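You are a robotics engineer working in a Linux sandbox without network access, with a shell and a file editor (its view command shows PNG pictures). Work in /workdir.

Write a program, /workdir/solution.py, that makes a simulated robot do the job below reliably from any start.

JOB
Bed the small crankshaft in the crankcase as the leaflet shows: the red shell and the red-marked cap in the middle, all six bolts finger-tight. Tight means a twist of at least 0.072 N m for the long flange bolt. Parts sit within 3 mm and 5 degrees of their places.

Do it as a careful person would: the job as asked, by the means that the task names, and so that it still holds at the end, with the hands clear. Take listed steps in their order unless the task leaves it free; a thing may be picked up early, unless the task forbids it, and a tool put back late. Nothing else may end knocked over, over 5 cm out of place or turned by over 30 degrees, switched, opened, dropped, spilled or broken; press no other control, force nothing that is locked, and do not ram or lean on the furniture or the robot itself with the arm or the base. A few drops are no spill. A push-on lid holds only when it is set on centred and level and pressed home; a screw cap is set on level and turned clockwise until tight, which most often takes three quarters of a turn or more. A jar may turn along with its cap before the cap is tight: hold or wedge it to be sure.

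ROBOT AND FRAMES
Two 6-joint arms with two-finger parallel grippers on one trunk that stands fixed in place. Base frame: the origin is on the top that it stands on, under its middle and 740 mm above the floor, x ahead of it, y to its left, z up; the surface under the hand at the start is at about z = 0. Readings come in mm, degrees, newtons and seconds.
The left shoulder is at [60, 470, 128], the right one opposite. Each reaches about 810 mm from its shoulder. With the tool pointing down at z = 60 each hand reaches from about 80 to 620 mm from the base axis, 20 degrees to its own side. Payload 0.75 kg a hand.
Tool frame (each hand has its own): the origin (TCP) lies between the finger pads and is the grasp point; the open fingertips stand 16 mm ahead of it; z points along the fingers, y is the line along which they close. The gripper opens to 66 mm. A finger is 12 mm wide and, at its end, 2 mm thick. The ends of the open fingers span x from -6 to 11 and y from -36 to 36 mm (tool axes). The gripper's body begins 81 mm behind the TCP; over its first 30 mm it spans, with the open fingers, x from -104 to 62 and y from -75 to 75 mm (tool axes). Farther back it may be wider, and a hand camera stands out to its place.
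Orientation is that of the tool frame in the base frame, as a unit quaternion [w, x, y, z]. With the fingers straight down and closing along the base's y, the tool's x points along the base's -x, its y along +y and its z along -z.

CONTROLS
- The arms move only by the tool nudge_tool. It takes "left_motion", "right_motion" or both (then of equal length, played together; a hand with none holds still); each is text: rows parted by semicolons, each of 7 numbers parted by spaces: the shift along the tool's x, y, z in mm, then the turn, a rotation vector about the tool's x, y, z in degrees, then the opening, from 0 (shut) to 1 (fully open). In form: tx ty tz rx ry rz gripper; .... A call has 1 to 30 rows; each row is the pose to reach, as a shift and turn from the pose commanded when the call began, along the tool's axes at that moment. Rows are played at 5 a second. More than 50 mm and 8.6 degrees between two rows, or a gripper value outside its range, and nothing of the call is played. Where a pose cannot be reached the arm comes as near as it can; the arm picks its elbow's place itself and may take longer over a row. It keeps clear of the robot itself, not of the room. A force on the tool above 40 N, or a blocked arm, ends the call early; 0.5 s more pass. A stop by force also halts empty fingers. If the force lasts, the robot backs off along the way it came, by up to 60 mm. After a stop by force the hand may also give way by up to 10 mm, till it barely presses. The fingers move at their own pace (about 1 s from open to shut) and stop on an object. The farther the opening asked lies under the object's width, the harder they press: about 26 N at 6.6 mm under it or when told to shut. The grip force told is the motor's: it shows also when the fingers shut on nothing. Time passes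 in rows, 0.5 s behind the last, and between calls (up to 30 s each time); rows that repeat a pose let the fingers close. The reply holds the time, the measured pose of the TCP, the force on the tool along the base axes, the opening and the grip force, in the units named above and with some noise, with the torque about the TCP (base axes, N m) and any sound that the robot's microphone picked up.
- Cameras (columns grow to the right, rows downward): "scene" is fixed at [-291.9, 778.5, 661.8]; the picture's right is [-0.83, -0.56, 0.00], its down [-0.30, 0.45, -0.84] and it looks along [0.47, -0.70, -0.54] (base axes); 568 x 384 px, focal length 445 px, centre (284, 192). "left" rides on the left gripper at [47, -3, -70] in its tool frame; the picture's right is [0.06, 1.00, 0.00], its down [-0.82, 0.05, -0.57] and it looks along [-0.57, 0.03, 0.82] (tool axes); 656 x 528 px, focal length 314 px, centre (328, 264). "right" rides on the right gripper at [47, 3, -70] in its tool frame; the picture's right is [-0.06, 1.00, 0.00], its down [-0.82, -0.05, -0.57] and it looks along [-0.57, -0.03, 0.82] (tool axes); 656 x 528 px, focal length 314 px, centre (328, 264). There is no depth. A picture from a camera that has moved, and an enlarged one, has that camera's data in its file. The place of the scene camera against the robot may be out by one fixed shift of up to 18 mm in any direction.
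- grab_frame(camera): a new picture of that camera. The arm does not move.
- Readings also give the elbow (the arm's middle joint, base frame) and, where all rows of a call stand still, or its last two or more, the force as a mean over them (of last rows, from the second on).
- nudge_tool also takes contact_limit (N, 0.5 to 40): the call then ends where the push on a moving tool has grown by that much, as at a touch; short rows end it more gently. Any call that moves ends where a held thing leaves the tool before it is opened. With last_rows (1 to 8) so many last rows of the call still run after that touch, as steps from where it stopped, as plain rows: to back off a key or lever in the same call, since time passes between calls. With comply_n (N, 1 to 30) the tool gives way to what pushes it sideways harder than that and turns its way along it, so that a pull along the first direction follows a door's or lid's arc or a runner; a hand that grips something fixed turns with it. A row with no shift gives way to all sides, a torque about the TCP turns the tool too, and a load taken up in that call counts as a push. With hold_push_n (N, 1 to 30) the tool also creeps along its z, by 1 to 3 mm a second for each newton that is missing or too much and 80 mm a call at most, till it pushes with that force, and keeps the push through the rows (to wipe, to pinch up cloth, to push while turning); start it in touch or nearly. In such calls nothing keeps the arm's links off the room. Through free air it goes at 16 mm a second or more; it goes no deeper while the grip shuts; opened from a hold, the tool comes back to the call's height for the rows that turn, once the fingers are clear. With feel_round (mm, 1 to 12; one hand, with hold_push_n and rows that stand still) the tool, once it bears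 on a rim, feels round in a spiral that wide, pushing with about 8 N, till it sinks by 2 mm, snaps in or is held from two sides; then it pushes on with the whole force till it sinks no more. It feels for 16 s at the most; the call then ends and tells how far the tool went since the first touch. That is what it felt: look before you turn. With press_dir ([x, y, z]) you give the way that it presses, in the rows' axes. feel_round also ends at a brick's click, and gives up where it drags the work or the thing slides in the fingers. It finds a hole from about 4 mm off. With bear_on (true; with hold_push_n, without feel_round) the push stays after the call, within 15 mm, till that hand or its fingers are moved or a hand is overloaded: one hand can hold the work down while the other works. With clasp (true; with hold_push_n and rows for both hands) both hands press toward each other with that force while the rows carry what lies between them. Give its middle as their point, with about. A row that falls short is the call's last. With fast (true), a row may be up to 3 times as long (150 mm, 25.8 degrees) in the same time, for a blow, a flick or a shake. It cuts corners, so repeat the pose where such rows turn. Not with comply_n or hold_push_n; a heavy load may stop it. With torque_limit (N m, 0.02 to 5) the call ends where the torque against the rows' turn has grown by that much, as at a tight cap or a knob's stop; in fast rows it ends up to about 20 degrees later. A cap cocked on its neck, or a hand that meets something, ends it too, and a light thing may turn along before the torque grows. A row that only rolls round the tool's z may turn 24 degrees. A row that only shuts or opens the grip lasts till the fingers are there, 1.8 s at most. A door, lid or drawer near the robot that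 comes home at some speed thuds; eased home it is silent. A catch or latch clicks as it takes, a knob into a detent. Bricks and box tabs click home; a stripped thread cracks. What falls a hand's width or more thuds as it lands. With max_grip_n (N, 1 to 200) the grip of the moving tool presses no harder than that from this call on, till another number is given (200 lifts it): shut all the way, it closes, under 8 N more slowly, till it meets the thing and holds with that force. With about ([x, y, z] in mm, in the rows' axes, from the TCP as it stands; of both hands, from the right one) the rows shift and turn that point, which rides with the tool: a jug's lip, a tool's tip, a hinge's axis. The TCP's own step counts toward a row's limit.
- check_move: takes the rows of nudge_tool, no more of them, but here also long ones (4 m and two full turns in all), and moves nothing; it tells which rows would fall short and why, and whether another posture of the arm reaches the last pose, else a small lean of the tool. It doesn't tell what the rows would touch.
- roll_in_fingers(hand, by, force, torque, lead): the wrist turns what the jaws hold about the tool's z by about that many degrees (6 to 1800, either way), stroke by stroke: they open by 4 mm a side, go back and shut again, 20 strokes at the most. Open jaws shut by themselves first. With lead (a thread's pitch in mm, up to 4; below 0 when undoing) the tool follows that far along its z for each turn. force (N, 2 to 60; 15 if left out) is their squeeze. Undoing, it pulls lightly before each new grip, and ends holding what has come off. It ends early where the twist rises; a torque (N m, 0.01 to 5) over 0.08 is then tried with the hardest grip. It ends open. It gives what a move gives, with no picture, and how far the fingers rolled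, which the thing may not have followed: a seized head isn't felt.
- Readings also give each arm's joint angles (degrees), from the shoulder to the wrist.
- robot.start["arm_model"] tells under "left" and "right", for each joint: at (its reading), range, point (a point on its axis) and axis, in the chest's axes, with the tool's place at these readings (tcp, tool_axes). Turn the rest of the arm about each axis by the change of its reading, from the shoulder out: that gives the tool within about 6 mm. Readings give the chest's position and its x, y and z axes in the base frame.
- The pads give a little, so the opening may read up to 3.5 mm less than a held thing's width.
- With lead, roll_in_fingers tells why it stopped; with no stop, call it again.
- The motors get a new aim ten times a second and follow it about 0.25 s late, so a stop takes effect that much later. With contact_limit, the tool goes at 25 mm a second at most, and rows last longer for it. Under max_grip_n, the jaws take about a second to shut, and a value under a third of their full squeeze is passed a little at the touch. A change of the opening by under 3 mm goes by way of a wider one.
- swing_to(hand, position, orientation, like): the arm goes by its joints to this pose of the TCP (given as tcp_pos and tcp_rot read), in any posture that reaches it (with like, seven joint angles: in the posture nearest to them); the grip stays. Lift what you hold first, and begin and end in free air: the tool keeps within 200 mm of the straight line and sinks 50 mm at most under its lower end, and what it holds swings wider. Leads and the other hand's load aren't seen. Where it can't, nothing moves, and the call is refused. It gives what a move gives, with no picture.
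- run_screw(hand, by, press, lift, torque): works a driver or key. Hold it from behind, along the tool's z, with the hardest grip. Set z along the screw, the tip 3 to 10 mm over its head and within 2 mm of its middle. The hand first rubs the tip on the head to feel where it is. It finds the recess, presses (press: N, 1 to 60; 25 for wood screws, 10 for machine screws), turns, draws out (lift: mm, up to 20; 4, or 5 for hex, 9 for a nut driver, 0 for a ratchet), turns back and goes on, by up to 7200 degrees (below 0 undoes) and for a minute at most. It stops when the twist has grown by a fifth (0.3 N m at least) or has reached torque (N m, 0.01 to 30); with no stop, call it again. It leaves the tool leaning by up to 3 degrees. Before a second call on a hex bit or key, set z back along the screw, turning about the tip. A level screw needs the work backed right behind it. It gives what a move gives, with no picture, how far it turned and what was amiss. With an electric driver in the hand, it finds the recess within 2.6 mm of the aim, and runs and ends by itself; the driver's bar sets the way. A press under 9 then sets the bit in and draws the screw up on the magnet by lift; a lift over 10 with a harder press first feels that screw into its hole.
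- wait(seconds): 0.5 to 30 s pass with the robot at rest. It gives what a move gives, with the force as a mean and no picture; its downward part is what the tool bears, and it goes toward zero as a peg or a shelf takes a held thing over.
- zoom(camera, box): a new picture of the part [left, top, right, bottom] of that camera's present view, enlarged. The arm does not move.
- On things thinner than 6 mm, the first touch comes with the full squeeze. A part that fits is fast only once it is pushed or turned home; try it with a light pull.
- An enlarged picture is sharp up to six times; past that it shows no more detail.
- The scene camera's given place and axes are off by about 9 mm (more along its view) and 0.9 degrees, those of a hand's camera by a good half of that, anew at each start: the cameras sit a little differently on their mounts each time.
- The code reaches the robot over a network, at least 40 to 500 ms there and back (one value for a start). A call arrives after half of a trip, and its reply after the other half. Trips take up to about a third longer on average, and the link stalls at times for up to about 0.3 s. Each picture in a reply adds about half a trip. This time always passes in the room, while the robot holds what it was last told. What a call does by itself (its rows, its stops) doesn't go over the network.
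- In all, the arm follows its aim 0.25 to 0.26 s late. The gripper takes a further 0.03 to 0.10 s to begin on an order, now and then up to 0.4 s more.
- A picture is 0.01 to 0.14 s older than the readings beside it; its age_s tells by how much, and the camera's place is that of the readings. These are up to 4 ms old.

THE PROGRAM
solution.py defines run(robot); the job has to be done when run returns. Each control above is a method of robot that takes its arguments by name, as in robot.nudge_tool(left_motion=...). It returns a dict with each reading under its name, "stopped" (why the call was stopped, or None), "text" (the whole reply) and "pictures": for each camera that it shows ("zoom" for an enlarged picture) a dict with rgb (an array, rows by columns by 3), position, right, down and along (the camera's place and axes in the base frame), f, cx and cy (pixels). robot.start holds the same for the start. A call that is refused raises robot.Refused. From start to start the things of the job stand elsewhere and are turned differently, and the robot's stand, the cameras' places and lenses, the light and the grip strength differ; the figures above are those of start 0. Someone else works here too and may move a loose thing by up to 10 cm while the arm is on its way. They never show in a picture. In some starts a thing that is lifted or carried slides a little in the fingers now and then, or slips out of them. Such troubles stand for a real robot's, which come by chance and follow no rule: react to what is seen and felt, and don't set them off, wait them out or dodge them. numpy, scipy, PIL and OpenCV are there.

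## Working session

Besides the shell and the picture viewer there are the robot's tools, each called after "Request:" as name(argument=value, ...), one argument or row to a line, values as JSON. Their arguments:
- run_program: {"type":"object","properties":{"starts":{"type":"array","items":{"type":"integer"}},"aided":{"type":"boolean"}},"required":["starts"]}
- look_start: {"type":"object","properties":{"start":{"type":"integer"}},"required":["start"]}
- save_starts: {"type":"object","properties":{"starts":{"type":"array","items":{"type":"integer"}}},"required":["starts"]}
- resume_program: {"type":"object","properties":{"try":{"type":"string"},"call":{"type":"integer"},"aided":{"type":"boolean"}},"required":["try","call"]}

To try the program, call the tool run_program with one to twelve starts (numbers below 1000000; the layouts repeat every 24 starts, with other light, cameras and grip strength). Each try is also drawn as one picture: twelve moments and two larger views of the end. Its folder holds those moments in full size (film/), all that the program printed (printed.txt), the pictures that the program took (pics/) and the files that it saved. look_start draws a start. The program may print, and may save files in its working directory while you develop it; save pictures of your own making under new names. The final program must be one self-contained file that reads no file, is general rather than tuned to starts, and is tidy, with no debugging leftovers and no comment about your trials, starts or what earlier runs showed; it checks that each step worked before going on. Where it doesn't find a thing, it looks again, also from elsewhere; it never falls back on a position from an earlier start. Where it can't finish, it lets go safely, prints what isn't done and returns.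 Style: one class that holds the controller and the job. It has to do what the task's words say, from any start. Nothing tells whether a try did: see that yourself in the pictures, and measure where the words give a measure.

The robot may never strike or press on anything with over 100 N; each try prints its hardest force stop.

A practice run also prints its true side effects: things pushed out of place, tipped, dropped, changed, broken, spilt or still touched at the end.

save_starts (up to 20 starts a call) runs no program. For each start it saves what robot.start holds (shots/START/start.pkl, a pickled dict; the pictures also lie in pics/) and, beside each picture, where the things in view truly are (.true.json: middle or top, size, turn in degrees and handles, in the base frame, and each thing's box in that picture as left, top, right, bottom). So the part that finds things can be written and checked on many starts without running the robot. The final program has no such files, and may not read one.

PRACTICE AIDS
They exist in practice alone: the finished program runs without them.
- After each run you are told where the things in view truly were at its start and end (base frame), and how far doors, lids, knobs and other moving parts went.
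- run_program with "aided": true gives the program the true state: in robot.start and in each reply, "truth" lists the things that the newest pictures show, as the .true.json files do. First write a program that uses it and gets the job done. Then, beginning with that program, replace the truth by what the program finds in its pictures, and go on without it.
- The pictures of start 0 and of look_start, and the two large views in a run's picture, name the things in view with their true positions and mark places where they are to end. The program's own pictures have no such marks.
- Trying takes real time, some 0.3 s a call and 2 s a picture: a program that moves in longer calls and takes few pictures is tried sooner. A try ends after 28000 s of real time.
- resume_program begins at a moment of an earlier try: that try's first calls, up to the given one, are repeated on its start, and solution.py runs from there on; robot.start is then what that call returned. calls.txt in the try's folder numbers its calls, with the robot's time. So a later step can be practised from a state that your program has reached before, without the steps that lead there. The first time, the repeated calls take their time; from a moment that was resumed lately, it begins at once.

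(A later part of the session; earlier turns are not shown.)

```bash
cd /workdir && cat src/p3_models.py src/p9_job.py
```

```text
# ---------------------------------------------------------------- the parts
# All frames have y along the crankshaft and z up. The crankcase's origin is the middle of the
# middle bearing, on the parting plane; the flywheel end is -y and the label lies at -x.

SADDLES = (-66.0, 0.0, 66.0)
BOLT_X = 26.5
CASE_HOLES = np.array([(x, y, 0) for y in SADDLES for x in (-BOLT_X, BOLT_X)]
                      + [(x, y, 0) for y in (-66, -33, 0, 33, 66) for x in (-54.5, 54.5)], float)


def crankcase_shape():
    edges = [arc(hole, 4.0 if index < 6 else 2.5, cue=DARK) for index, hole in enumerate(CASE_HOLES)]
    solids = []
    for y in SADDLES:
        half = 9 if y else 11
        edges += [arc((0, y + side * half, 0), 17, X, -Z, (5, 175), step=2.5) for side in (-1, 1)]
        for s in (-1, 1):
            solids += [box((s * 36.3, s * 50.2), (y - half, y + half), (-1, 5)),
                       box((s * 17, s * 44), (y - half, y + half), (-30, 0))]
            edges += [line((s * 18, y + side * half, 0), (s * 35, y + side * half, 0), step=2) for side in (-1, 1)]
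    for s in (-1, 1):
        solids.append(box((s * 44, s * 59), (-75, 75), (-6, 0)))
        edges.append(line((s * 59, -70, 0), (s * 59, 70, 0), step=3))
        edges += [line((s * 44, side * 13, 0), (s * 44, side * 55, 0), step=2.5) for side in (-1, 1)]
    return shape(edges, solids)


def outline(half_x, half_y, height, corner=5):
    """The top rim of a holder's plate."""
    return [line(start, end, outward, cue=BRIGHT, step=2.5) for s in (-1, 1) for start, end, outward in (
        ((s * half_x, corner - half_y, height), (s * half_x, half_y - corner, height), s * X),
        ((corner - half_x, s * half_y, height), (half_x - corner, s * half_y, height), s * Y))]


def shell_shape(half):
    """The origin is on the axis; the open side is up."""
    edges = []
    for s in (-1, 1):
        edges += [arc((0, s * half, 0), 15.2, X, -Z, (3, 177), -s * Y, WARM, s * Y),
                  arc((0, s * half, 0), 15.35, X, -Z, (3, 177), s * Y, WARM),
                  line((s * 15.2, 1 - half, 0), (s * 15.2, half - 1, 0), s * X, cue=WARM, step=1),
                  line((s * 17, 1 - half, 0), (s * 17, half - 1, 0))]
    solids = [solid([(r * np.cos(b), y, -r * np.sin(b)) for r in (15.6, 17) for y in (-half, half)
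                     for b in np.radians(np.clip((a - 4, a + 26), 0, 180))]) for a in np.arange(0, 180, 22.5)]
    return shape(edges, solids)


def shell_holder_shape():
    solids = [box((-21, 21), (y - 5.5, y + 5.5), (7, 13)) for y in (-52, 0, 52)]
    solids += [box((s * 16, s * 21), (y - 5.5, y + 5.5), (7, 24.5)) for y in (-52, 0, 52) for s in (-1, 1)]
    return shape(outline(26, 72, 7), solids)


def crankshaft_shape():
    """The origin is the middle of the middle journal; the flange is at -y, the keyway on top."""
    edges, solids, rounds = [], [], []
    corner, tangent = 57.7, 72.4
    for s in (-1, 1):
        pin = -s * X
        flank = np.cos(np.radians(tangent)) * pin + np.sin(np.radians(tangent)) * Z
        profile = [31 * (np.sin(a) * Z - np.cos(a) * pin) for a in np.radians(np.linspace(-corner, corner, 9))]
        profile += [15 * pin + 15.5 * (np.sin(a) * Z + np.cos(a) * pin)
                    for a in np.radians(np.linspace(-tangent, tangent, 9))]
        for inner, outer in ((11.5, 20.5), (46.5, 55.4)):
            solids.append(solid([point + s * y * Y for point in profile for y in (inner + 0.5, outer - 0.5)]))
            edges.append(line(profile[8] + s * (inner + 1) * Y, profile[8] + s * (outer - 1) * Y))
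            for y, chamfer in ((inner, 1), (inner + 1, 0), (outer - 1, 0), (outer, 1)):
                edges += [arc(s * y * Y, 31 - chamfer, -pin, Z, (2 - corner, corner - 2), step=2),
                          arc(s * y * Y + 15 * pin, 15.5 - chamfer, pin, Z, (-tangent, tangent), step=2),
                          line(s * y * Y + profile[8] - chamfer * flank,
                               s * y * Y + 15 * pin + (15.5 - chamfer) * flank, step=2)]
        rounds += [(15 * pin + s * 20.5 * Y, 15 * pin + s * 46.5 * Y, 12, ANY), (s * 55.4 * Y, s * 78 * Y, 15, ANY)]
    rounds += [(-11.5 * Y, 11.5 * Y, 15, ANY), (-78 * Y, -85 * Y, 22.5, ANY), (78 * Y, 104 * Y, 11, ANY)]
    for start, end, radius, _ in rounds:
        solids.append(rod(start, end, radius, 16))
        edges += [arc(start, radius, X, Z, step=2), arc(end, radius, X, Z, step=2)]
    return shape(edges, solids, rounds)


def cap_shape(half, marked):
    """The origin is on the bearing's axis, in the face that the cap stands on."""
    arch = half - 0.8
    edges = []
    solids = [solid([(s * x, t * arch, z) for s in (-1, 1) for t in (-1, 1)
                     for x, z in ((18.8, 14), (18.8, 24.7), (6, 28.5))])]
    for s in (-1, 1):
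        solids += [box((s * 16, s * 36), (-half, half), (0, 14)), box((s * 18.8, s * 36), (-half, half), (0, 27.6))]
        for inset, z in ((0.55, 28), (0, 27.45)):
            edges += [line((s * x, 2 - half, z), (s * x, half - 2, z)) for x in (36 - inset, 18.7 + inset)]
            edges += [line((s * 20.5, t * (half - inset), z), (s * 34, t * (half - inset), z)) for t in (-1, 1)]
        edges += [arc((s * BOLT_X, 0, 28), 5, step=0.9), arc((s * BOLT_X, 0, 27.5), 4.5, cue=DARK, step=0.9),
                  line((s * 36, 2 - half, 0), (s * 36, half - 2, 0), facing=s * X),
                  line((-6, s * arch, 28.5), (6, s * arch, 28.5)),
                  arc((0, s * half, 0), 15.15, X, Z, (10, 170), s * Y, step=2)]
        for t in (-1, 1):
            edges += [line((s * 20, t * half, 0), (s * 34, t * half, 0), facing=t * Y),
                      line((s * 17.8, t * arch, 25), (s * 6, t * arch, 28.5)),
                      line((s * 35.5, t * (half - 0.3), 2), (s * 35.5, t * (half - 0.3), 26), facing=s * X, step=2.5)]
        if marked:
            edges += [line((s * 7, -4.5, 28.6), (s * 7, 4.5, 28.6), s * X, cue=WARM),
                      line((-4, s * 7.5, 28.6), (4, s * 7.5, 28.6), s * Y, cue=WARM)]
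    return shape(edges, solids)


def bolt_shape():
    """The origin is under the flange; two flats of the head face along y."""
    angle = np.radians(np.arange(7) * 60)
    corners = np.c_[np.cos(angle), np.sin(angle), 0 * angle] / np.cos(np.pi / 6)
    levels = ((6.5, 1.4, 1), (6.5, 9.2, 0), (5.87, 10.45, 0))
    edges = [line(flat * a + z * Z, flat * b + z * Z, unit(a + b), facing * unit(a + b), step=1)
             for a, b in zip(corners, corners[1:]) for flat, z, facing in levels]
    edges += [arc(0.5 * Z, 8.3, cue=DARK, step=1), arc(1.4 * Z, 7.55, step=1), arc(-39.5 * Z, 3.4, cue=DARK, step=0.7)]
    solids = [solid([flat * corner + z * Z for corner in corners[:6] for flat, z, _ in levels]),
              rod(0 * Z, 0.9 * Z, 8.5, 20), rod(-39 * Z, 0 * Z, 3.4)]
    return shape(edges, solids, [(-38.5 * Z, -14 * Z, 3.4, DARK)])


def finger_shape(gap):
    """Both fingers in the tool frame: the outline that the hand's camera sees."""
    edges, solids = [], []
    for s, y, thick in ((-1, gap / 2 - 0.07, 1.76), (1, gap / 2 - 0.07, 1.53)):
        def corner(near, outer, back):
            return (7.8 + 0.2 * back if near else -2.1 - 0.36 * back,
                    s * (y + thick + 0.445 * back if outer else y + 0.1 * back), 16 - back)
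        edges += [line(corner(1, 0, 0), corner(0, 0, 0), -s * Y, cue=DARK, step=0.7),
                  line(corner(1, 0, 0), corner(1, 1, 0), Z, cue=DARK, step=0.4),
                  line(corner(1, 1, 1), corner(1, 1, 30), s * Y, cue=DARK, step=1),
                  line(corner(0, 0, 1), corner(0, 0, 35), -s * Y, cue=DARK, step=1)]
        solids += [solid([corner(near, outer, back) for near in (0, 1) for outer in (0, 1) for back in (0, 85)]),
                   box((0, 22), (s * (y + 8), s * (y + 60)), (-65, -32))]
    return {**shape(edges), "hiders": {"solids": solids, "margin": -0.8}}


def finger_outline(gap):
    """Points on the fingers, in the tool frame."""
    return np.array([(x, s * (gap / 2 + thick), 16 - back) for back in (2, 8, 16, 26, 40) for s in (-1, 1)
                     for x in (7.8 + 0.2 * back, -2.1 - 0.36 * back) for thick in (0, 1.7 + 0.445 * back)])


def combine(members):
    """One model of several, each given with its pose."""
    edges, solids, rounds = [], [], []
    for model, place in members:
        turned = model["edges"][:, :12].reshape(-1, 4, 3) @ place[:3, :3].T
        turned[:, 0] += place[:3, 3]
        edges.append(np.c_[turned.reshape(-1, 12), model["edges"][:, 12]])
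        solids += [planes @ inv(place) for planes in model["solids"]]
        rounds += [(apply(place, start), apply(place, end), *rest) for start, end, *rest in model["rounds"]]
    return shape(edges, solids, rounds)


def family(kind):
    return kind.split()[-1]


def fallen_shape(kind):
    """A part's model for any way of lying; "core" are points inside it, "floors" the heights that it may lie on."""
    model, half, extra = SHAPES[kind], HALF_WIDTHS.get(kind), []
    if kind == "bolt":
        rounds = [(-38.5 * Z, -1 * Z, 3.4, DARK), (2 * Z, 9 * Z, 7.1, DARK)]
        edges = [arc(-39.4 * Z, 3.2, cue=DARK, outward=-Z, step=0.7), arc(10.2 * Z, 6.4, cue=DARK, outward=Z),
                 arc(0.4 * Z, 8.3, cue=DARK)]
        solids = [rod(start - Z, end + Z, radius) for start, end, radius, _ in rounds] + [rod(0 * Z, Z, 8.4, 20)]
        return {**shape(edges, solids, rounds), "core": np.arange(-35, 8, 4)[:, None] * Z, "floors": (0, 7, 30),
                "dark": True}
    core = np.arange(-80, 100, 15)[:, None] * Y
    for s, t in itertools.product((-1, 1), repeat=2):
        if "shell" in kind:
            core = arc(0 * Z, 16, X, -Z, (0, 180), step=5)[:, :3]
            extra += [arc((0, t * half, 0), 17, s * X, -Z, (3, 90))]
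        if "cap" in kind:
            core = np.array([(x, 0, z) for x in (-30, -22, 22, 30) for z in (6, 22)]
                            + [(x, 0, 21) for x in (-12, 0, 12)])
            extra += [line((s * x, t * half, 2), (s * x, t * half, 26), facing=t * Y) for x in (36, 18.7)]
            extra += [arc((0, t * half, 0), 16.6, s * X, Z, (5, 90), t * Y, WARM),
                      line((s * 16, t * half, 0), (s * 34, t * half, 0), facing=-Z),
                      line((s * 36, 0, 0), (s * 36, t * (half - 1), 0), facing=-Z),
                      arc((s * BOLT_X, 0, 0), 4.5, X, t * Y, (0, 180), -Z, DARK)]
    return {**shape([model["edges"]] + extra, model["solids"], model["rounds"]), "core": core, "floors": (0, 7)}


def resting(model, up):
    """The pose of a part that lies on the bench with this direction of its own pointing up."""
    axis = np.cross(up, Z)
    lowest = (model["edges"][:, :3] @ unit(up)).min()
    return pose(-lowest * Z, rot((unit(axis) if axis.any() else Y) * angle_between(up, Z)))


CASE = crankcase_shape()
CASE_HEIGHT = 72.0
CAP_HEIGHT = 28.0
HALF_WIDTHS = {"red shell": 10.8, "copper shell": 8.8, "wide cap": 10.5, "narrow cap": 8.5}
SHAPES = {"crankcase": CASE, "red shell": shell_shape(10.8), "copper shell": shell_shape(8.8),
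          "crankshaft": crankshaft_shape(), "wide cap": cap_shape(10.5, True), "narrow cap": cap_shape(8.5, False),
          "bolt": bolt_shape(), "shell holder": shell_holder_shape(), "crankshaft holder": shape(outline(36, 85, 7)),
          "bolt holder": shape(outline(42, 66, 30), [box((-42, 42), (-66, 66), (0, 30))])}
CONTENTS = {"shell holder": [("red shell" if y < 0 else "copper shell", shift(0, y, 30)) for y in (-52, 0, 52)],
            "crankshaft holder": [("crankshaft", shift(z=42))],
            "bolt holder": [("bolt", shift(x, y, 44)) for x in (-23, 23) for y in (-46, 0, 46)]}
FOOTPRINTS = {"crankcase": (80, 113), "mast": (50, 50), "shell holder": (26, 72), "crankshaft holder": (36, 104),
              "bolt holder": (42, 66), "wide cap": (36, 11), "narrow cap": (36, 9)}
ON_THE_BENCH = ("shell holder", "bolt holder", "wide cap", "narrow cap", "narrow cap", "crankshaft holder")

# Where the fingertips take each part and how wide it reads there, its weight (N), the turn after which it
# looks the same, the room that the fingers get round it and how far above its seat it is looked at.
HANDLING = {kind: dict(zip(("tips", "width", "weight", "period", "room", "hover"), row)) for kind, *row in (
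    ("red shell", (0, 0, -19), 21.0, 0.0, 180, 14, 28),
    ("copper shell", (0, 0, -19), 16.8, 0.0, 180, 14, 28),
    ("crankshaft", (0, 0, 10), 41.0, 13.0, 360, 12, 45),
    ("wide cap", (0, 0, 23.5), 21.4, 2.2, 180, 6, 38),
    ("narrow cap", (0, 0, 23.5), 17.2, 1.8, 180, 6, 38),
    ("bolt", (-2.8, 0, 4), 12.0, 0.0, 60, 11, 39))}
BOLT_PROUD = 8.0
BOLT_PITCH = 1.25
SEATS = {"shell": [shift(y=y) for y in SADDLES], "crankshaft": [np.eye(4)], "cap": [shift(y=y) for y in SADDLES],
         "bolt": [shift(x, y, CAP_HEIGHT + BOLT_PROUD) for x in (-BOLT_X, BOLT_X) for y in SADDLES]}

# The directions that can point up when a part has fallen, each with the turn after which it looks the same.
LYING = X + 0.11 * Z
WAYS_UP = {"cap": ((Z, 180), (Y, 360), (-Z, 180), (X, 360)), "shell": ((Z, 180), (-Z, 180), (Y, 360)),
           "bolt": ((LYING, 360), (-Z, 10)), "crankshaft": ((Z, 360),)}

# What the hand must keep out of, beside the solids of the models.
BULK = {"crankcase": [box((-61, 61), (-88, 88), (-72, 0)), box((-80, 80), (-113, 113), (-72, -64))],
        "shell holder": [box((-26, 26), (-72, 72), (0, 7))],
        "crankshaft holder": [box((-36, 36), (-85, 85), (0, 7))]}
HAND_OUTLINE = np.array([(x, y, z) for x in (-35, 35) for y in (-75, -25, 25, 75) for z in (-81, -130)]
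                        + [(-104, 0, -81), (-70, 0, -81), (68, 0, -70), (0, -40, -200), (0, 40, -200)])
MAST_FOOT = [rod(0 * Z, 60 * Z, 58)]


def regrips(kind):
    """For each way up of a fallen part: where the fingers take it, the axis along which they close, its width
    there and the way up in which they put it down. All is in the part's frame."""
    width = HANDLING[kind]["width"]
    return [(unit(up), np.array(point, float), closing, width, unit(onto)) for up, point, closing, width, onto in {
        "cap": [(Z, (0, 0, 21), Y, width, Z), (Z, (26.5, 0, 20), Y, width, Z), (Y, (26.5, 0, 14), Z, 28, X),
                (-Y, (26.5, 0, 14), Z, 28, X), (-Z, (26.5, 0, 14), Y, width, X), (X, (26.5, 0, 14), Y, width, Z)],
        "shell": [(Z, (11, 0, -12), Y, width, Z), (-Z, (8, 0, -8), Y, width, X), (Y, (0, 0, -0.5), X, 34, Z),
                  (-Y, (0, 0, -0.5), X, 34, Z)],
        "bolt": [(LYING, (0.8, 0, -20), Y, 7, Z), (LYING, (0.8, 0, -27), Y, 7, LYING), (-Z, (0, 0, -22), Y, 7, LYING)],
        "crankshaft": [(Z, (0, 0, 12), Y, width, Z)]}[family(kind)]]

    # ------------------------------------------------------------ tightening

    def resists(self, hand, gap):
        """Whether the bolt in the fingers twists back harder than it did running freely, or prises them apart."""
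        twisted = self.reading[hand + "_wrist_torque"][2]
        if twisted > np.median(self.free_twist[hand]) + 0.125 or self.gap(hand) > gap + 0.7:
            return True
        self.free_twist[hand].append(twisted)
        return False

    def run_in(self, hand, bolt, care):
        """Turns a bolt in by half turns of the wrist, the last care mm in small steps; tells whether it resists."""
        tips, proud = HANDLING["bolt"]["tips"], bolt["slot"][2, 3] - CAP_HEIGHT
        self.set_fingers(hand, FULL_GAP)
        self.travel(hand, shift(z=20) @ pose(bolt["place"][:3, 3]) @ gripping(tips))
        picture = self.look(hand, apply(bolt["place"], grid(X, Y, 30, 60)))
        head = self.fit_standing(picture, bolt, 2, range(-30, 30, 10), 0.1)[0]
        first = 90 - 15 * SIDE[hand]
        grip = pose(head[:3, 3], rot(Z * (first + wrap(heading(head[:3, 0]) - first, 60)))) @ gripping(tips)
        self.set_fingers(hand, 22)
        self.move(hand, shift(z=14) @ grip)
        self.move(hand, grip, 4)
        sunk, tight, gripped = 0.0, False, True
        while sunk < proud + 2.5 and gripped and not tight:
            across, tries = (1.0, 3) if sunk else (0.5, 12)
            self.settle(hand, shift(z=-min(sunk, proud)) @ grip, across, 0.8, (0.5, 0.5, 2), tries)
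            self.set_fingers(hand, 0)
            step, gap = 180 if sunk < proud - care else 20, self.gap(hand)
            for _ in range(180 // step):
                gripped = (self.play(hand, [self.aim[hand] @ turn(z=step * share) for share in (0.5, 1)])
                           and self.gap(hand) > HANDLING["bolt"]["width"] - 1.5)
                sunk += step / 360 * BOLT_PITCH
                tight = gripped and self.resists(hand, gap)
                if tight or not gripped:
                    break
            else:
                self.opening[hand] = 22 / FULL_GAP
                self.play(hand, [self.aim[hand] @ turn(z=angle) for angle in (0, -90, -180)])
        self.set_fingers(hand, 24)
        self.let_go(hand, 24, 22)
        bolt["slot"] = shift(z=-min(sunk, proud)) @ bolt["slot"]
        return tight

    def tighten(self, bolt):
        """Tells whether the bolt was brought to resist with its flange down on the cap."""
        hand = min(HANDS, key=lambda hand: np.linalg.norm(bolt["place"][:3, 3] - SHOULDER[hand]))
        for care in (1.4, 3, 3, 3, 3):
            tight, counted = self.run_in(hand, bolt, care), bolt["slot"][2, 3] - CAP_HEIGHT
            error = self.inspect(hand, bolt)
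            seen = counted if error is None else max(counted + error[2], 0)
            bolt["slot"] = at_height(bolt["slot"], CAP_HEIGHT + (counted if abs(seen - counted) < 2.2 else seen))
            bolt["place"] = self.case @ bolt["slot"]
            if tight and min(counted, seen) < 1.2 and seen < 3:
                return True
        return False

    # ------------------------------------------------------------ the job

    def install(self, kind, seat, relay=None):
        """Brings a part of this kind to its seat, by way of the relay seat where it takes both arms."""
        loose = [part for part in self.things if part["kind"] == kind and part["in"] is not self.crankcase]
        part = min(loose, key=lambda part: min(np.linalg.norm(part["place"][:3, 3] - SHOULDER[hand]) for hand in HANDS))
        nominal = inv(gripping(HANDLING[kind]["tips"]))
        for _ in range(20):
            hands = sorted(HANDS, key=lambda hand: np.linalg.norm(part["place"][:3, 3] - SHOULDER[hand]))
            ways = [(hand, goal) for goal in (seat, relay) for hand in hands if goal is not None
                    and self.grasps(hand, part) and self.approach(hand, part, goal, nominal)[0]]
            if not ways:
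                raise RuntimeError(f"the {kind} lies out of reach")
            hand, goal = ways[0]
            if self.take(hand, part):
                self.set_in(hand, part, goal)
            if part["held"] is not None:
                part["place"] = self.tool(hand) @ part["held"]
                self.recover(part)
            if part["in"] is self.crankcase and self.sits(hand, part) and same_place(part["slot"], seat):
                return
        raise RuntimeError(f"the {kind} could not be set in")

    def prepare(self):
        for hand in HANDS:
            self.move(hand, at_height(self.tool(hand), max(self.tool(hand)[2, 3], 240)))
            self.park(hand)
        for hand in HANDS:
            self.calibrate(hand)
        if not self.read_flywheel_end():
            raise RuntimeError("the label at the flywheel end was not found")
        self.crankcase = self.add_thing("crankcase", self.case)
        standing = [self.add_thing(kind, None) for kind in ON_THE_BENCH]
        for holder in standing:
            for kind, slot in CONTENTS.get(holder["kind"], ()):
                self.add_thing(kind, None, holder, slot)
        missing = self.survey(standing)
        if missing:
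            raise RuntimeError("not found: " + ", ".join(thing["kind"] for thing in missing))

    def seats(self):
        """The bearings' places along the crankcase, the one that both arms reach best coming last."""
        return sorted(SADDLES, key=lambda y: -abs(apply(self.case, y * Y)[1]))

    def fit_shells(self):
        holder = next(thing for thing in self.things if thing["kind"] == "shell holder")
        hand = HANDS[int(holder["place"][1, 3] < 0)]
        any(self.locate(hand, holder, pointing_down(holder["place"][:3, 3])) for _ in range(3))
        for y in sorted(SADDLES, key=abs):
            self.install("copper shell" if y else "red shell", shift(y=y))
        self.put_back(holder)

    def fit_crankshaft(self):
        self.install("crankshaft", np.eye(4))

    def check_crankshaft(self):
        """Levels the crankshaft, which turns freely in its bearings; tells whether its throws lie level."""
        hand = HANDS[int(self.case[1, 3] < 0)]
        self.travel(hand, gripping(apply(self.case, 70 * Z)))
        error = self.true_up(hand, next(part for part in self.things if part["kind"] == "crankshaft"))
        return error is not None and abs(error[4]) < 5

    def fit_caps(self):
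        for y in self.seats():
            self.install("narrow cap" if y else "wide cap", shift(y=y), shift(y=self.seats()[-1]))
        self.check_crankshaft()

    def fit_bolts(self):
        height = CAP_HEIGHT + BOLT_PROUD
        near = min((-BOLT_X, BOLT_X), key=lambda x: apply(self.case, x * X)[0])
        for y, x in itertools.product(self.seats(), (-near, near)):
            self.install("bolt", shift(x, y, height), shift(near, self.seats()[-1], height))

    def tighten_bolts(self):
        loose = [bolt for bolt in self.contents(self.crankcase) if bolt["kind"] == "bolt" and not self.tighten(bolt)]
        if loose:
            raise RuntimeError(f"{len(loose)} of the bolts would not come tight")
        if not self.check_crankshaft():
            print("Not confirmed: that the crankshaft's throws lie level.")

    def work(self):
        """Does the steps in the leaflet's order; after one that fails, lets go and says what is left."""
        steps = {"finding the parts": self.prepare, "laying the shells": self.fit_shells,
                 "laying the crankshaft": self.fit_crankshaft, "setting the caps on": self.fit_caps,
                 "putting the bolts in": self.fit_bolts, "tightening the bolts": self.tighten_bolts}
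        try:
            for name in list(steps):
                steps[name]()
                del steps[name]
            print("Done: the crankshaft is bedded and all six bolts are finger-tight.")
        except Exception as trouble:
            print(f"Stopped: {trouble}. Not done: {', '.join(steps)}.")
        try:
            self.empty_hands()
            for hand in HANDS:
                self.park(hand)
        except Exception as trouble:
            print(f"Not done: taking the hands clear ({trouble}).")


def run(robot):
    Assembler(robot).work()
```

```bash
cd /workdir && cat src/p4_search.py; cat src/dev_tail.py; cat exp.py
```

```text
# ---------------------------------------------------------------- finding things in a picture

def plan_view(picture, camera, height, centre, half, scale):
    """The picture laid onto a level plane: colours, what it covers, and x and y of its pixels."""
    steps = np.arange(-half, half, 1 / scale)
    xs, ys = np.meshgrid(centre[0] + steps, centre[1] + steps)
    seen = apply(inv(camera), np.dstack([xs, ys, np.full_like(xs, height)]))
    pixels = project(picture, seen)
    smooth = cv2.GaussianBlur(picture["rgb"].astype(np.float32), (0, 0), 0.6)
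    colours = cv2.remap(smooth, pixels.astype(np.float32), None, cv2.INTER_LINEAR, borderMode=cv2.BORDER_REPLICATE)
    return colours, in_frame(picture, pixels, 1) & (seen[..., 2] > 20), xs, ys


def dark_spots(picture, camera, height, centre, half, radius, least=0.22):
    """Round dark spots of about this radius on a level plane: rows of x, y, z and contrast."""
    scale = 6 / radius
    colours, covered, xs, ys = plan_view(picture, camera, height, centre, half, scale)
    light = colours.max(2)
    inner, near = cv2.GaussianBlur(light, (0, 0), 2.2), cv2.GaussianBlur(light, (0, 0), 1.0)
    ring = np.sort([np.roll(near, (round(8.6 * np.sin(a)), round(8.6 * np.cos(a))), (0, 1))
                    for a in np.arange(12) * np.pi / 6], axis=0)
    contrast = np.where(covered, (ring[1] + ring[5] - 2 * inner) / (ring[1] + ring[5] + 16), 0)
    contrast = cv2.GaussianBlur(np.where(ring[1] > 1.15 * inner, contrast, 0).astype(np.float32), (0, 0), 1.2)
    peaks = (contrast == ndimage.maximum_filter(contrast, 11)) & (contrast > least)
    spots = np.c_[xs[peaks], ys[peaks], np.full(peaks.sum(), height), contrast[peaks]]
    return spots[np.argsort(-spots[:, 3])]


def fit_points(picture, points, pixels, place, spread, tolerances):
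    """Draws model points onto the nearest of the pixels; gives the pose and how many matched."""
    prior, stiff, close = place.copy(), np.diag(1 / np.array(spread, float) ** 2), []
    for tolerance in tolerances:
        seen = apply(place, points)
        gaps = (pixels[None] - project(picture, seen)[:, None]) * seen[:, 2, None, None] / picture["f"]
        nearest = np.linalg.norm(gaps, axis=2).argmin(1)
        gaps = gaps[np.arange(len(points)), nearest]
        close = np.linalg.norm(gaps, axis=1) < tolerance
        if close.sum() < 2:
            break
        jacobian = np.vstack([edge_jacobian(picture, points[close], place, np.tile(axis, (close.sum(), 1)), seen[close])
                              * seen[close, 2:] / picture["f"] for axis in np.eye(2)])
        place = place @ twist(np.linalg.solve(jacobian.T @ jacobian + stiff, jacobian.T @ gaps[close].T.ravel()
                                              - stiff @ untwist(inv(prior) @ place)))
    return place, int(np.sum(close))


def find_crankcase(picture, camera, others):
    """The crankcase's pose in the camera's frame, from its holes; either end may come first."""
    large = dark_spots(picture, camera, 70, (150, 0), 190, 4.0)[:16]
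    small = dark_spots(picture, camera, 70, (150, 0), 190, 2.5, 0.15)[:40]
    pixels = project(picture, apply(inv(camera), np.vstack([large, small])[:, :3]))
    trials = []
    for a, b in itertools.combinations(large[:, :3], 2):
        size = np.linalg.norm(a - b) / (2 * BOLT_X)
        if 0.75 < size < 1.3:
            for y in SADDLES:
                place = inv(camera) @ pose((a + b) / 2, rot(Z * heading(b - a)))
                place[:3, 3] /= size
                trials.append(fit_points(picture, CASE_HOLES, pixels, place @ shift(y=-y),
                                         (20, 20, 20, 4, 4, 5), (7, 7, 5, 4, 3, 2, 1.5)))
    fits = [(fit_model([(picture, others)], CASE, place, (5, 5, 8, 3, 3, 3), 2.0), count)
            for place, count in sorted(trials, key=lambda trial: -trial[1])[:4] if count >= 6]
    fits = [fit for fit, count in fits if fit[1] > (0.6 if count < 11 else 0.38) and fit[2] > 200]
    return max(fits, key=lambda fit: fit[1] * fit[2]) if fits else None


def direction_maps(picture, shrink):
    """For eight directions, how strongly an edge across that direction shows near each pixel."""
    maps = picture.setdefault("maps", {})
    if shrink not in maps:
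        small = cv2.resize(picture["rgb"].astype(np.float32), None, fx=1 / shrink, fy=1 / shrink,
                           interpolation=cv2.INTER_AREA)
        tone = np.sqrt(cv2.GaussianBlur(small, (0, 0), 0.6) + 4)
        across, down = (cv2.Sobel(tone, -1, *order) / 4 for order in ((1, 0), (0, 1)))
        whole = np.sqrt((across ** 2 + down ** 2).mean(2)) + 1e-6
        layers = []
        for angle in np.arange(8) * np.pi / 8:
            along = np.sqrt(((across * np.cos(angle) + down * np.sin(angle)) ** 2).mean(2))
            layer = ((along / whole) ** 8 * whole ** 2 / (whole ** 2 + 0.5)).astype(np.float32)
            layers.append(cv2.GaussianBlur(cv2.dilate(layer, np.ones((2, 2))), (0, 0), 0.9))
        maps[shrink] = np.array(layers) - 0.8 * np.mean(layers, axis=0)
    return maps[shrink]


def sweep(picture, model, places, offsets, others=(), step=2.0, count=3):
    """The poses whose edges lie best on the picture's, among the places moved by each of the offsets.

    All is in the camera's frame; step is the offsets' spacing."""
    scale = picture["f"] / max(places[0][2, 3], 50)
    shrink = max(1, int(round(scale * step / 2.6)))
    maps, found = direction_maps(picture, shrink), []
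    for place in places:
        edges = visible_edges(picture, model, place, others, 300)
        if len(edges) < 12:
            continue
        _, normals, seen = edge_geometry(picture, edges, place)
        layers = np.round(np.arctan2(normals[:, 1], normals[:, 0]) * 8 / np.pi).astype(int) % 8
        pixels = ((project(picture, seen + offsets[:, None]) + 0.5) / shrink + 0.5).astype(int)
        pixels = np.clip(pixels, 0, np.array(maps.shape[:0:-1]) - 1)
        scores = maps[layers, pixels[..., 1], pixels[..., 0]].mean(1)
        found.append((scores.max(), pose(offsets[scores.argmax()]) @ place))
    return sorted(found, key=lambda entry: -entry[0])[:count]


def grid(first, second, half, step):
    """Offsets in the plane of two directions."""
    steps = np.arange(-half, half + step / 2, step)
    return np.array([a * first + b * second for a in steps for b in steps])


def clutter(picture, points, dark=False):
    """For points in the camera's frame: 1 on a thing (or a dark one), 0 on the blue bench, 0.5 out of view."""
    if "clutter" not in picture:
        smooth = cv2.GaussianBlur(picture["rgb"].astype(np.float32), (0, 0), 1.5) + 8
        blue = np.log(smooth[..., 2] / smooth[..., 0])
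        bench = blue > np.percentile(blue, 80) - 0.23
        picture["clutter"] = ~bench, smooth[..., 2] < 0.6 * np.median(smooth[bench][:, 2])
    pixels = project(picture, points)
    inside = in_frame(picture, pixels, 0)
    pixels = pixels.astype(int) * inside[..., None]
    return np.where(inside, picture["clutter"][int(dark)][pixels[..., 1], pixels[..., 0]], 0.5)


def scan(picture, model, period, rest=np.eye(4), known=(), cell=90.0):
    """Fits (share of edges, pose) of a model that rests anywhere in view but behind known things, best first."""
    seen, dark = inv(picture["camera"]), model.get("dark", False)
    points = apply(rest, model["edges"][::len(model["edges"]) // 24, :3])
    middle, radius = points.mean(0), np.linalg.norm(points - points.mean(0), axis=1).max()
    core = apply(rest, model["core"]) if "core" in model else middle + 0.7 * (points - middle)
    ring = middle + (points - middle) * (1.3 + 12 / radius)
    heart = core[np.linalg.norm(core - middle, axis=1).argmin()] if "core" in model else middle
    step = max(3.0, radius / 22)
    yaw_step = period / max(1, round(period * max(radius, 30) / step / 200))
    offsets, found = grid(seen[:3, 0], seen[:3, 1], cell / 2, step), []
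    for corner in grid(X, Y, 3 * cell, cell) + picture["camera"][:3, 3] * (1, 1, 0):
        near = offsets[clutter(picture, apply(seen, corner + heart * Z) + offsets, dark) == 1]
        for other, where in known:
            tops = apply(inv(where) @ seen, corner + max(heart[2], 10) * Z) + near @ where[:3, :3]
            near = near[~hidden(tops, inv(where)[:3, 3], other["solids"])]
        for yaw in np.arange(0, period, yaw_step) if len(near) else ():
            place = seen @ pose(corner, rot(Z * yaw)) @ pose(-heart * (1, 1, 0))
            fitting = near[clutter(picture, apply(place, core) + near[:, None], dark).mean(1) > 0.8]
            fitting = fitting[clutter(picture, apply(place, ring) + fitting[:, None], dark).mean(1) < 0.7]
            if len(fitting):
                found += sweep(picture, model, [place @ rest], fitting, step=step)
    fits, others = [], [picture["fingers"], *known]
    for _, place in sorted(found, key=lambda entry: -entry[0]):
        tried_here = sum(np.linalg.norm((place - tried)[:3, 3]) < 15 for *_, tried in fits)
        if len(fits) < (10 if known else 6) and tried_here < 2:
            nearby = [place @ inv(rest) @ turn(z=yaw_step * share) @ rest for share in (-0.5, -0.25, 0, 0.25, 0.5)]
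            for _, start in sweep(picture, model, nearby, grid(seen[:3, 0], seen[:3, 1], 6, 1.5), others, 1.5, 1):
                fitted, share, count = fit_model([(picture, others)], model, start, level_spread(rest, 4, 2, 5), 2.5)
                whole = len(visible_edges({**picture, "f": 1.0}, model, fitted))
                fits.append((share * min(1.0, count / (0.7 * whole + 1)), picture["camera"] @ fitted, place))
    return sorted((fit[:2] for fit in fits), key=lambda fit: -fit[0])


def redness(picture, point):
    """The logarithm of red over green where a point (base frame) shows."""
    column, row = np.maximum(project(picture, apply(inv(picture["camera"]), point)), 2).astype(int)
    patch = picture["rgb"][row - 2:row + 3, column - 2:column + 3].reshape(-1, 3)
    red, green, _ = np.log(np.median(patch, axis=0) + 4) if len(patch) else (0, 0, 0)
    return red - green


def is_marked(picture, cap):
    """Whether the top of the cap at this pose is redder in the middle than beside it."""
    left, middle, right = (redness(picture, apply(cap, (x, 0, CAP_HEIGHT))) for x in (-14, 0, 14))
    return middle - min(left, right) > 0.35


def shows_lining(picture, cap):
    """Whether the cap at this pose shows the warm colour of its shell where it would meet the journal."""
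    lining, foot = (min(redness(picture, apply(cap, (x * side, 0, z))) for side in (-1, 1))
                    for x, z in ((10, 11.4), (33, 0)))
    return lining - foot > 0.2


def read_label(picture, centre):
    """Which way along y the arrow of a label points (its spaces lie toward that end); 0 without a label."""
    colours, covered, xs, _ = plan_view(picture, picture["camera"], centre[2], centre, 33, 5)
    light = colours.mean(2)
    paper = cv2.morphologyEx(light, cv2.MORPH_CLOSE, np.ones((11, 11)))
    ink = (light < 0.7 * paper) & covered & (np.abs(xs - centre[0]) < 4.5)
    rows = np.flatnonzero(ink.sum(1) > 1)
    if len(rows) < 120:
        return 0
    spaces = rows[np.argsort(-np.diff(rows))[:2]]
    return np.sign(spaces.mean() - (rows[0] + rows[-1]) / 2)


import json, resource, zlib, pickle, sys, time, traceback, copy, glob
RESUME=None
def f(v): return '['+' '.join(f'{x:.1f}' for x in np.ravel(v))+']'
class Dev(Assembler):
    def __init__(self, robot):
        self.n=0; self.pics=[]; self.log=[]; self.marks={}; self.lines=[]; self.seen={}; self.shot=0
        if RESUME:
            D=pickle.load(open(min(glob.glob(f'/workdir/runs/{RESUME[0]}*/dump.pkl'),key=len),'rb'))
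            self.__dict__.update(D['marks'][RESUME[1]]); self.robot=robot; self.reading=robot.start
            assert self.n==RESUME[1]
            self.__dict__.setdefault('free_twist',{h:[.11] for h in HANDS})
            self.__dict__.setdefault('aim_known',{h:False for h in HANDS})
            for t in self.things:
                t.setdefault('missed',0)
                t.setdefault('holder',next((o for o in self.things if o['kind']==family(t['kind'])+' holder' and o is not t),None))
        else: super().__init__(robot)
    def note(self,*a,loud=False):
        l=f"{self.n} t{self.reading['t']:.0f} "+' '.join(str(round(x,2)) if isinstance(x,float) else str(x) for x in a); self.lines.append(l)
        if loud: print(l)
    def call(self, control, **a):
        r=super().call(control,**a); self.n+=1
        self.log.append(zlib.compress(pickle.dumps((self.n,control,a,{k:(v[:700] if k=='text' else v) for k,v in r.items() if k!='pictures'}))))
        if r.get('pictures'): self.shot+=1
        if 'left_tcp_pos' in r:
            extra=' '.join(l for l in r['text'].split('\n') if not l.startswith(('t: ','left_','right_','chest','truth')) and 'joints allow' not in l and 'stops so far' not in l)
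            if r.get('stopped') or extra: self.note('>>',extra.replace('stopped in ','')[:75],loud=not any(w in extra for w in ('thud','heard','sound')))
        return r
    def look(self, hand, points=None):
        p=super().look(hand,points); p['n']=self.n
        self.pics.append({**{k:v for k,v in p.items() if k!='rgb'},'png':cv2.imencode('.jpg',p['rgb'][:,:,::-1],[1,97])[1].tobytes()}); return p
    def settle(self,hand,target,*a,**k):
        n=self.n; r=super().settle(hand,target,*a,**k)
        self.note('  settle',r,self.n-n,f(pose_error(target,self.tool(hand))),'z',float(target[2,3])); return r
    def fit_standing(self,p,t,*a):
        r=super().fit_standing(p,t,*a); self.note(' standing',t['kind'],r[1],f(untwist(inv(t['place'])@r[0])),'at',f(r[0][:3,3]),loud=r[1]<.56); return r
    def fit_held(self,p,t):
        r=super().fit_held(p,t); e=untwist(inv(t['held'])@r[0]); self.note(' held',t['kind'],r[1],f(e),loud=r[1]<.5 or abs(e).max()>3); return r
    def fit_case(self,p):
        r=super().fit_case(p); self.note(' case',f(untwist(inv(self.case)@r)),loud=r is self.case); return r
    def fit(self,*a):
        r=super().fit(*a); self.shares=getattr(self,'shares',[])[-40:]+[r[1]]; return r
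    def inspect(self,h,t):
        self.shares=[]; r=super().inspect(h,t); self.note('INSPECT',t['kind'],f(t['slot'][:3,3]),max(self.shares[1:]+[0]),None if r is None else f(r),loud=r is None); return r
    def spot(self,p,t,*a):
        r=super().spot(p,t,*a)
        if r: self.note('spot',t['kind'],float(r),f(t['place'][:3,3]),round(heading(t['place'][:3,0])))
        return r
    def take(self,h,t):
        self.note('TAKE',h,t['kind'],f(t['place'][:3,3])); r=super().take(h,t); self.note('taken',t['kind'],r,self.gap(h),loud=not r); return r
    def slide(self,h,t,s):
        e=untwist(inv(t['place'])@s); r=super().slide(h,t,s); self.note('SLID',t['kind'],f(e),r,loud=True); return r
    def let_go(self,h,*a):
        self.note(' let go at',f(apply(inv(self.case)@self.tool(h),FINGERTIP)),'gap',self.gap(h),'F',self.reading[h+'_ft_force']); return super().let_go(h,*a)
    def install(self,*a):
        self.mark('install '+a[0]); return super().install(*a)
    def tighten(self,b):
        self.mark('tighten'); r=super().tighten(b); self.note('TIGHT',r,loud=not r); return r
    def run_in(self,h,b,c):
        z=b['slot'][2,3]; r=super().run_in(h,b,c); self.note(' run in',r,round((z-b['slot'][2,3])*288),'free',float(np.median(self.free_twist[h])),'max',max(self.free_twist[h]),loud=not r or not 2100<(z-b['slot'][2,3])*288<2300); return r
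    def resists(self,h,g):
        t=self.reading[h+'_wrist_torque'][2]; r=super().resists(h,g)
        if r or t>.19: self.note('  resists',r,t,g,self.gap(h))
        return r
    def level(self,h,t,r):
        self.note('LEVEL',t['kind'],float(r),loud=True); return super().level(h,t,r)
    def guesses(self,p,t):
        r=super().guesses(p,t); self.note(' guesses',[P.round().astype(int).tolist() for P in r[:4]]); return r
    def examine(self,t,P):
        r=super().examine(t,P); self.note(' examined',f(P),float(r[0]),*(() if r[1] is None else (f(r[1][:3,3]),'up',f(r[1][2,:3])))); return r
    def hunt(self,t):
        self.mark('hunt'); super().hunt(t); self.note('FOUND',t['kind'],f(t['place'][:3,3]),'up',f(t['place'][2,:3]),loud=True)
    def regrasps(self,h,t,s):
        r=super().regrasps(h,t,s); self.note(' regrasps',len(r),'spot',f(s)); return r
    def transfer(self,h,t,g,goal,w):
        self.note('TRANSFER',h,'lean',round(angle_between((t['place']@g)[:3,2],-Z)),'to',f(goal[:3,3]),'up',f(goal[2,:3])); return super().transfer(h,t,g,goal,w)
    def grasp(self,h,t,*a):
        r=super().grasp(h,t,*a); self.note(' grasp',r,self.gap(h)); return r
    def drag(self,h,t):
        r=super().drag(h,t); self.note('DRAG',r,loud=True); return r
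    def feel_for_hole(self,h,T):
        r=super().feel_for_hole(h,T); e=None if r is None else (r-T)[:3,3]; self.note(' hole',None if r is None else f(e),loud=r is None or abs(e).max()>0); return r
    def state(self):
        s={k:v for k,v in self.__dict__.items() if k not in('robot','pics','log','plain_view','reading','marks','lines','install')}
        s['plain_view']={h:{'f':p['f'],'cx':p['cx'],'cy':p['cy'],'rgb':np.zeros((*p['rgb'].shape[:2],0))} for h,p in self.plain_view.items()}
        return copy.deepcopy(s)
    def mark(self,label=''): self.marks[self.n]=self.state(); self.note('MARK',label); self.dump()
    def dump(self):
        pickle.dump(dict(pics=self.pics,log=self.log,state=self.state(),marks=self.marks),open('dump.pkl','wb'))
        open('notes.txt','w').write('\n'.join(self.lines)+'\n')
def start_number(d):
    import os,re
    m=re.search(r'start(\d+)',os.getcwd())
    if m: return int(m.group(1))
    K=json.load(open('/workdir/tools/starts.json')); v=np.r_[d.robot.start['left_tcp_pos'],d.robot.start['right_tcp_pos'],d.robot.start['pictures']['scene']['position']]
    return int(min(K,key=lambda k:np.abs(np.array(K[k])-v).sum()))
np.set_printoptions(suppress=True,linewidth=200,precision=2)
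def run(robot):
    d=Dev(robot); t=time.time()
    try: experiment(d)
    except Exception: print(' | '.join(l.strip()[-70:] for l in traceback.format_exc().split('\n') if l.strip() and 'File' not in l and '^' not in l)[-350:])
    print('real',round(time.time()-t),'cpu',round(time.process_time()),'MB',resource.getrusage(0).ru_maxrss//1024); d.dump()
def experiment(d):
    d.work()
```

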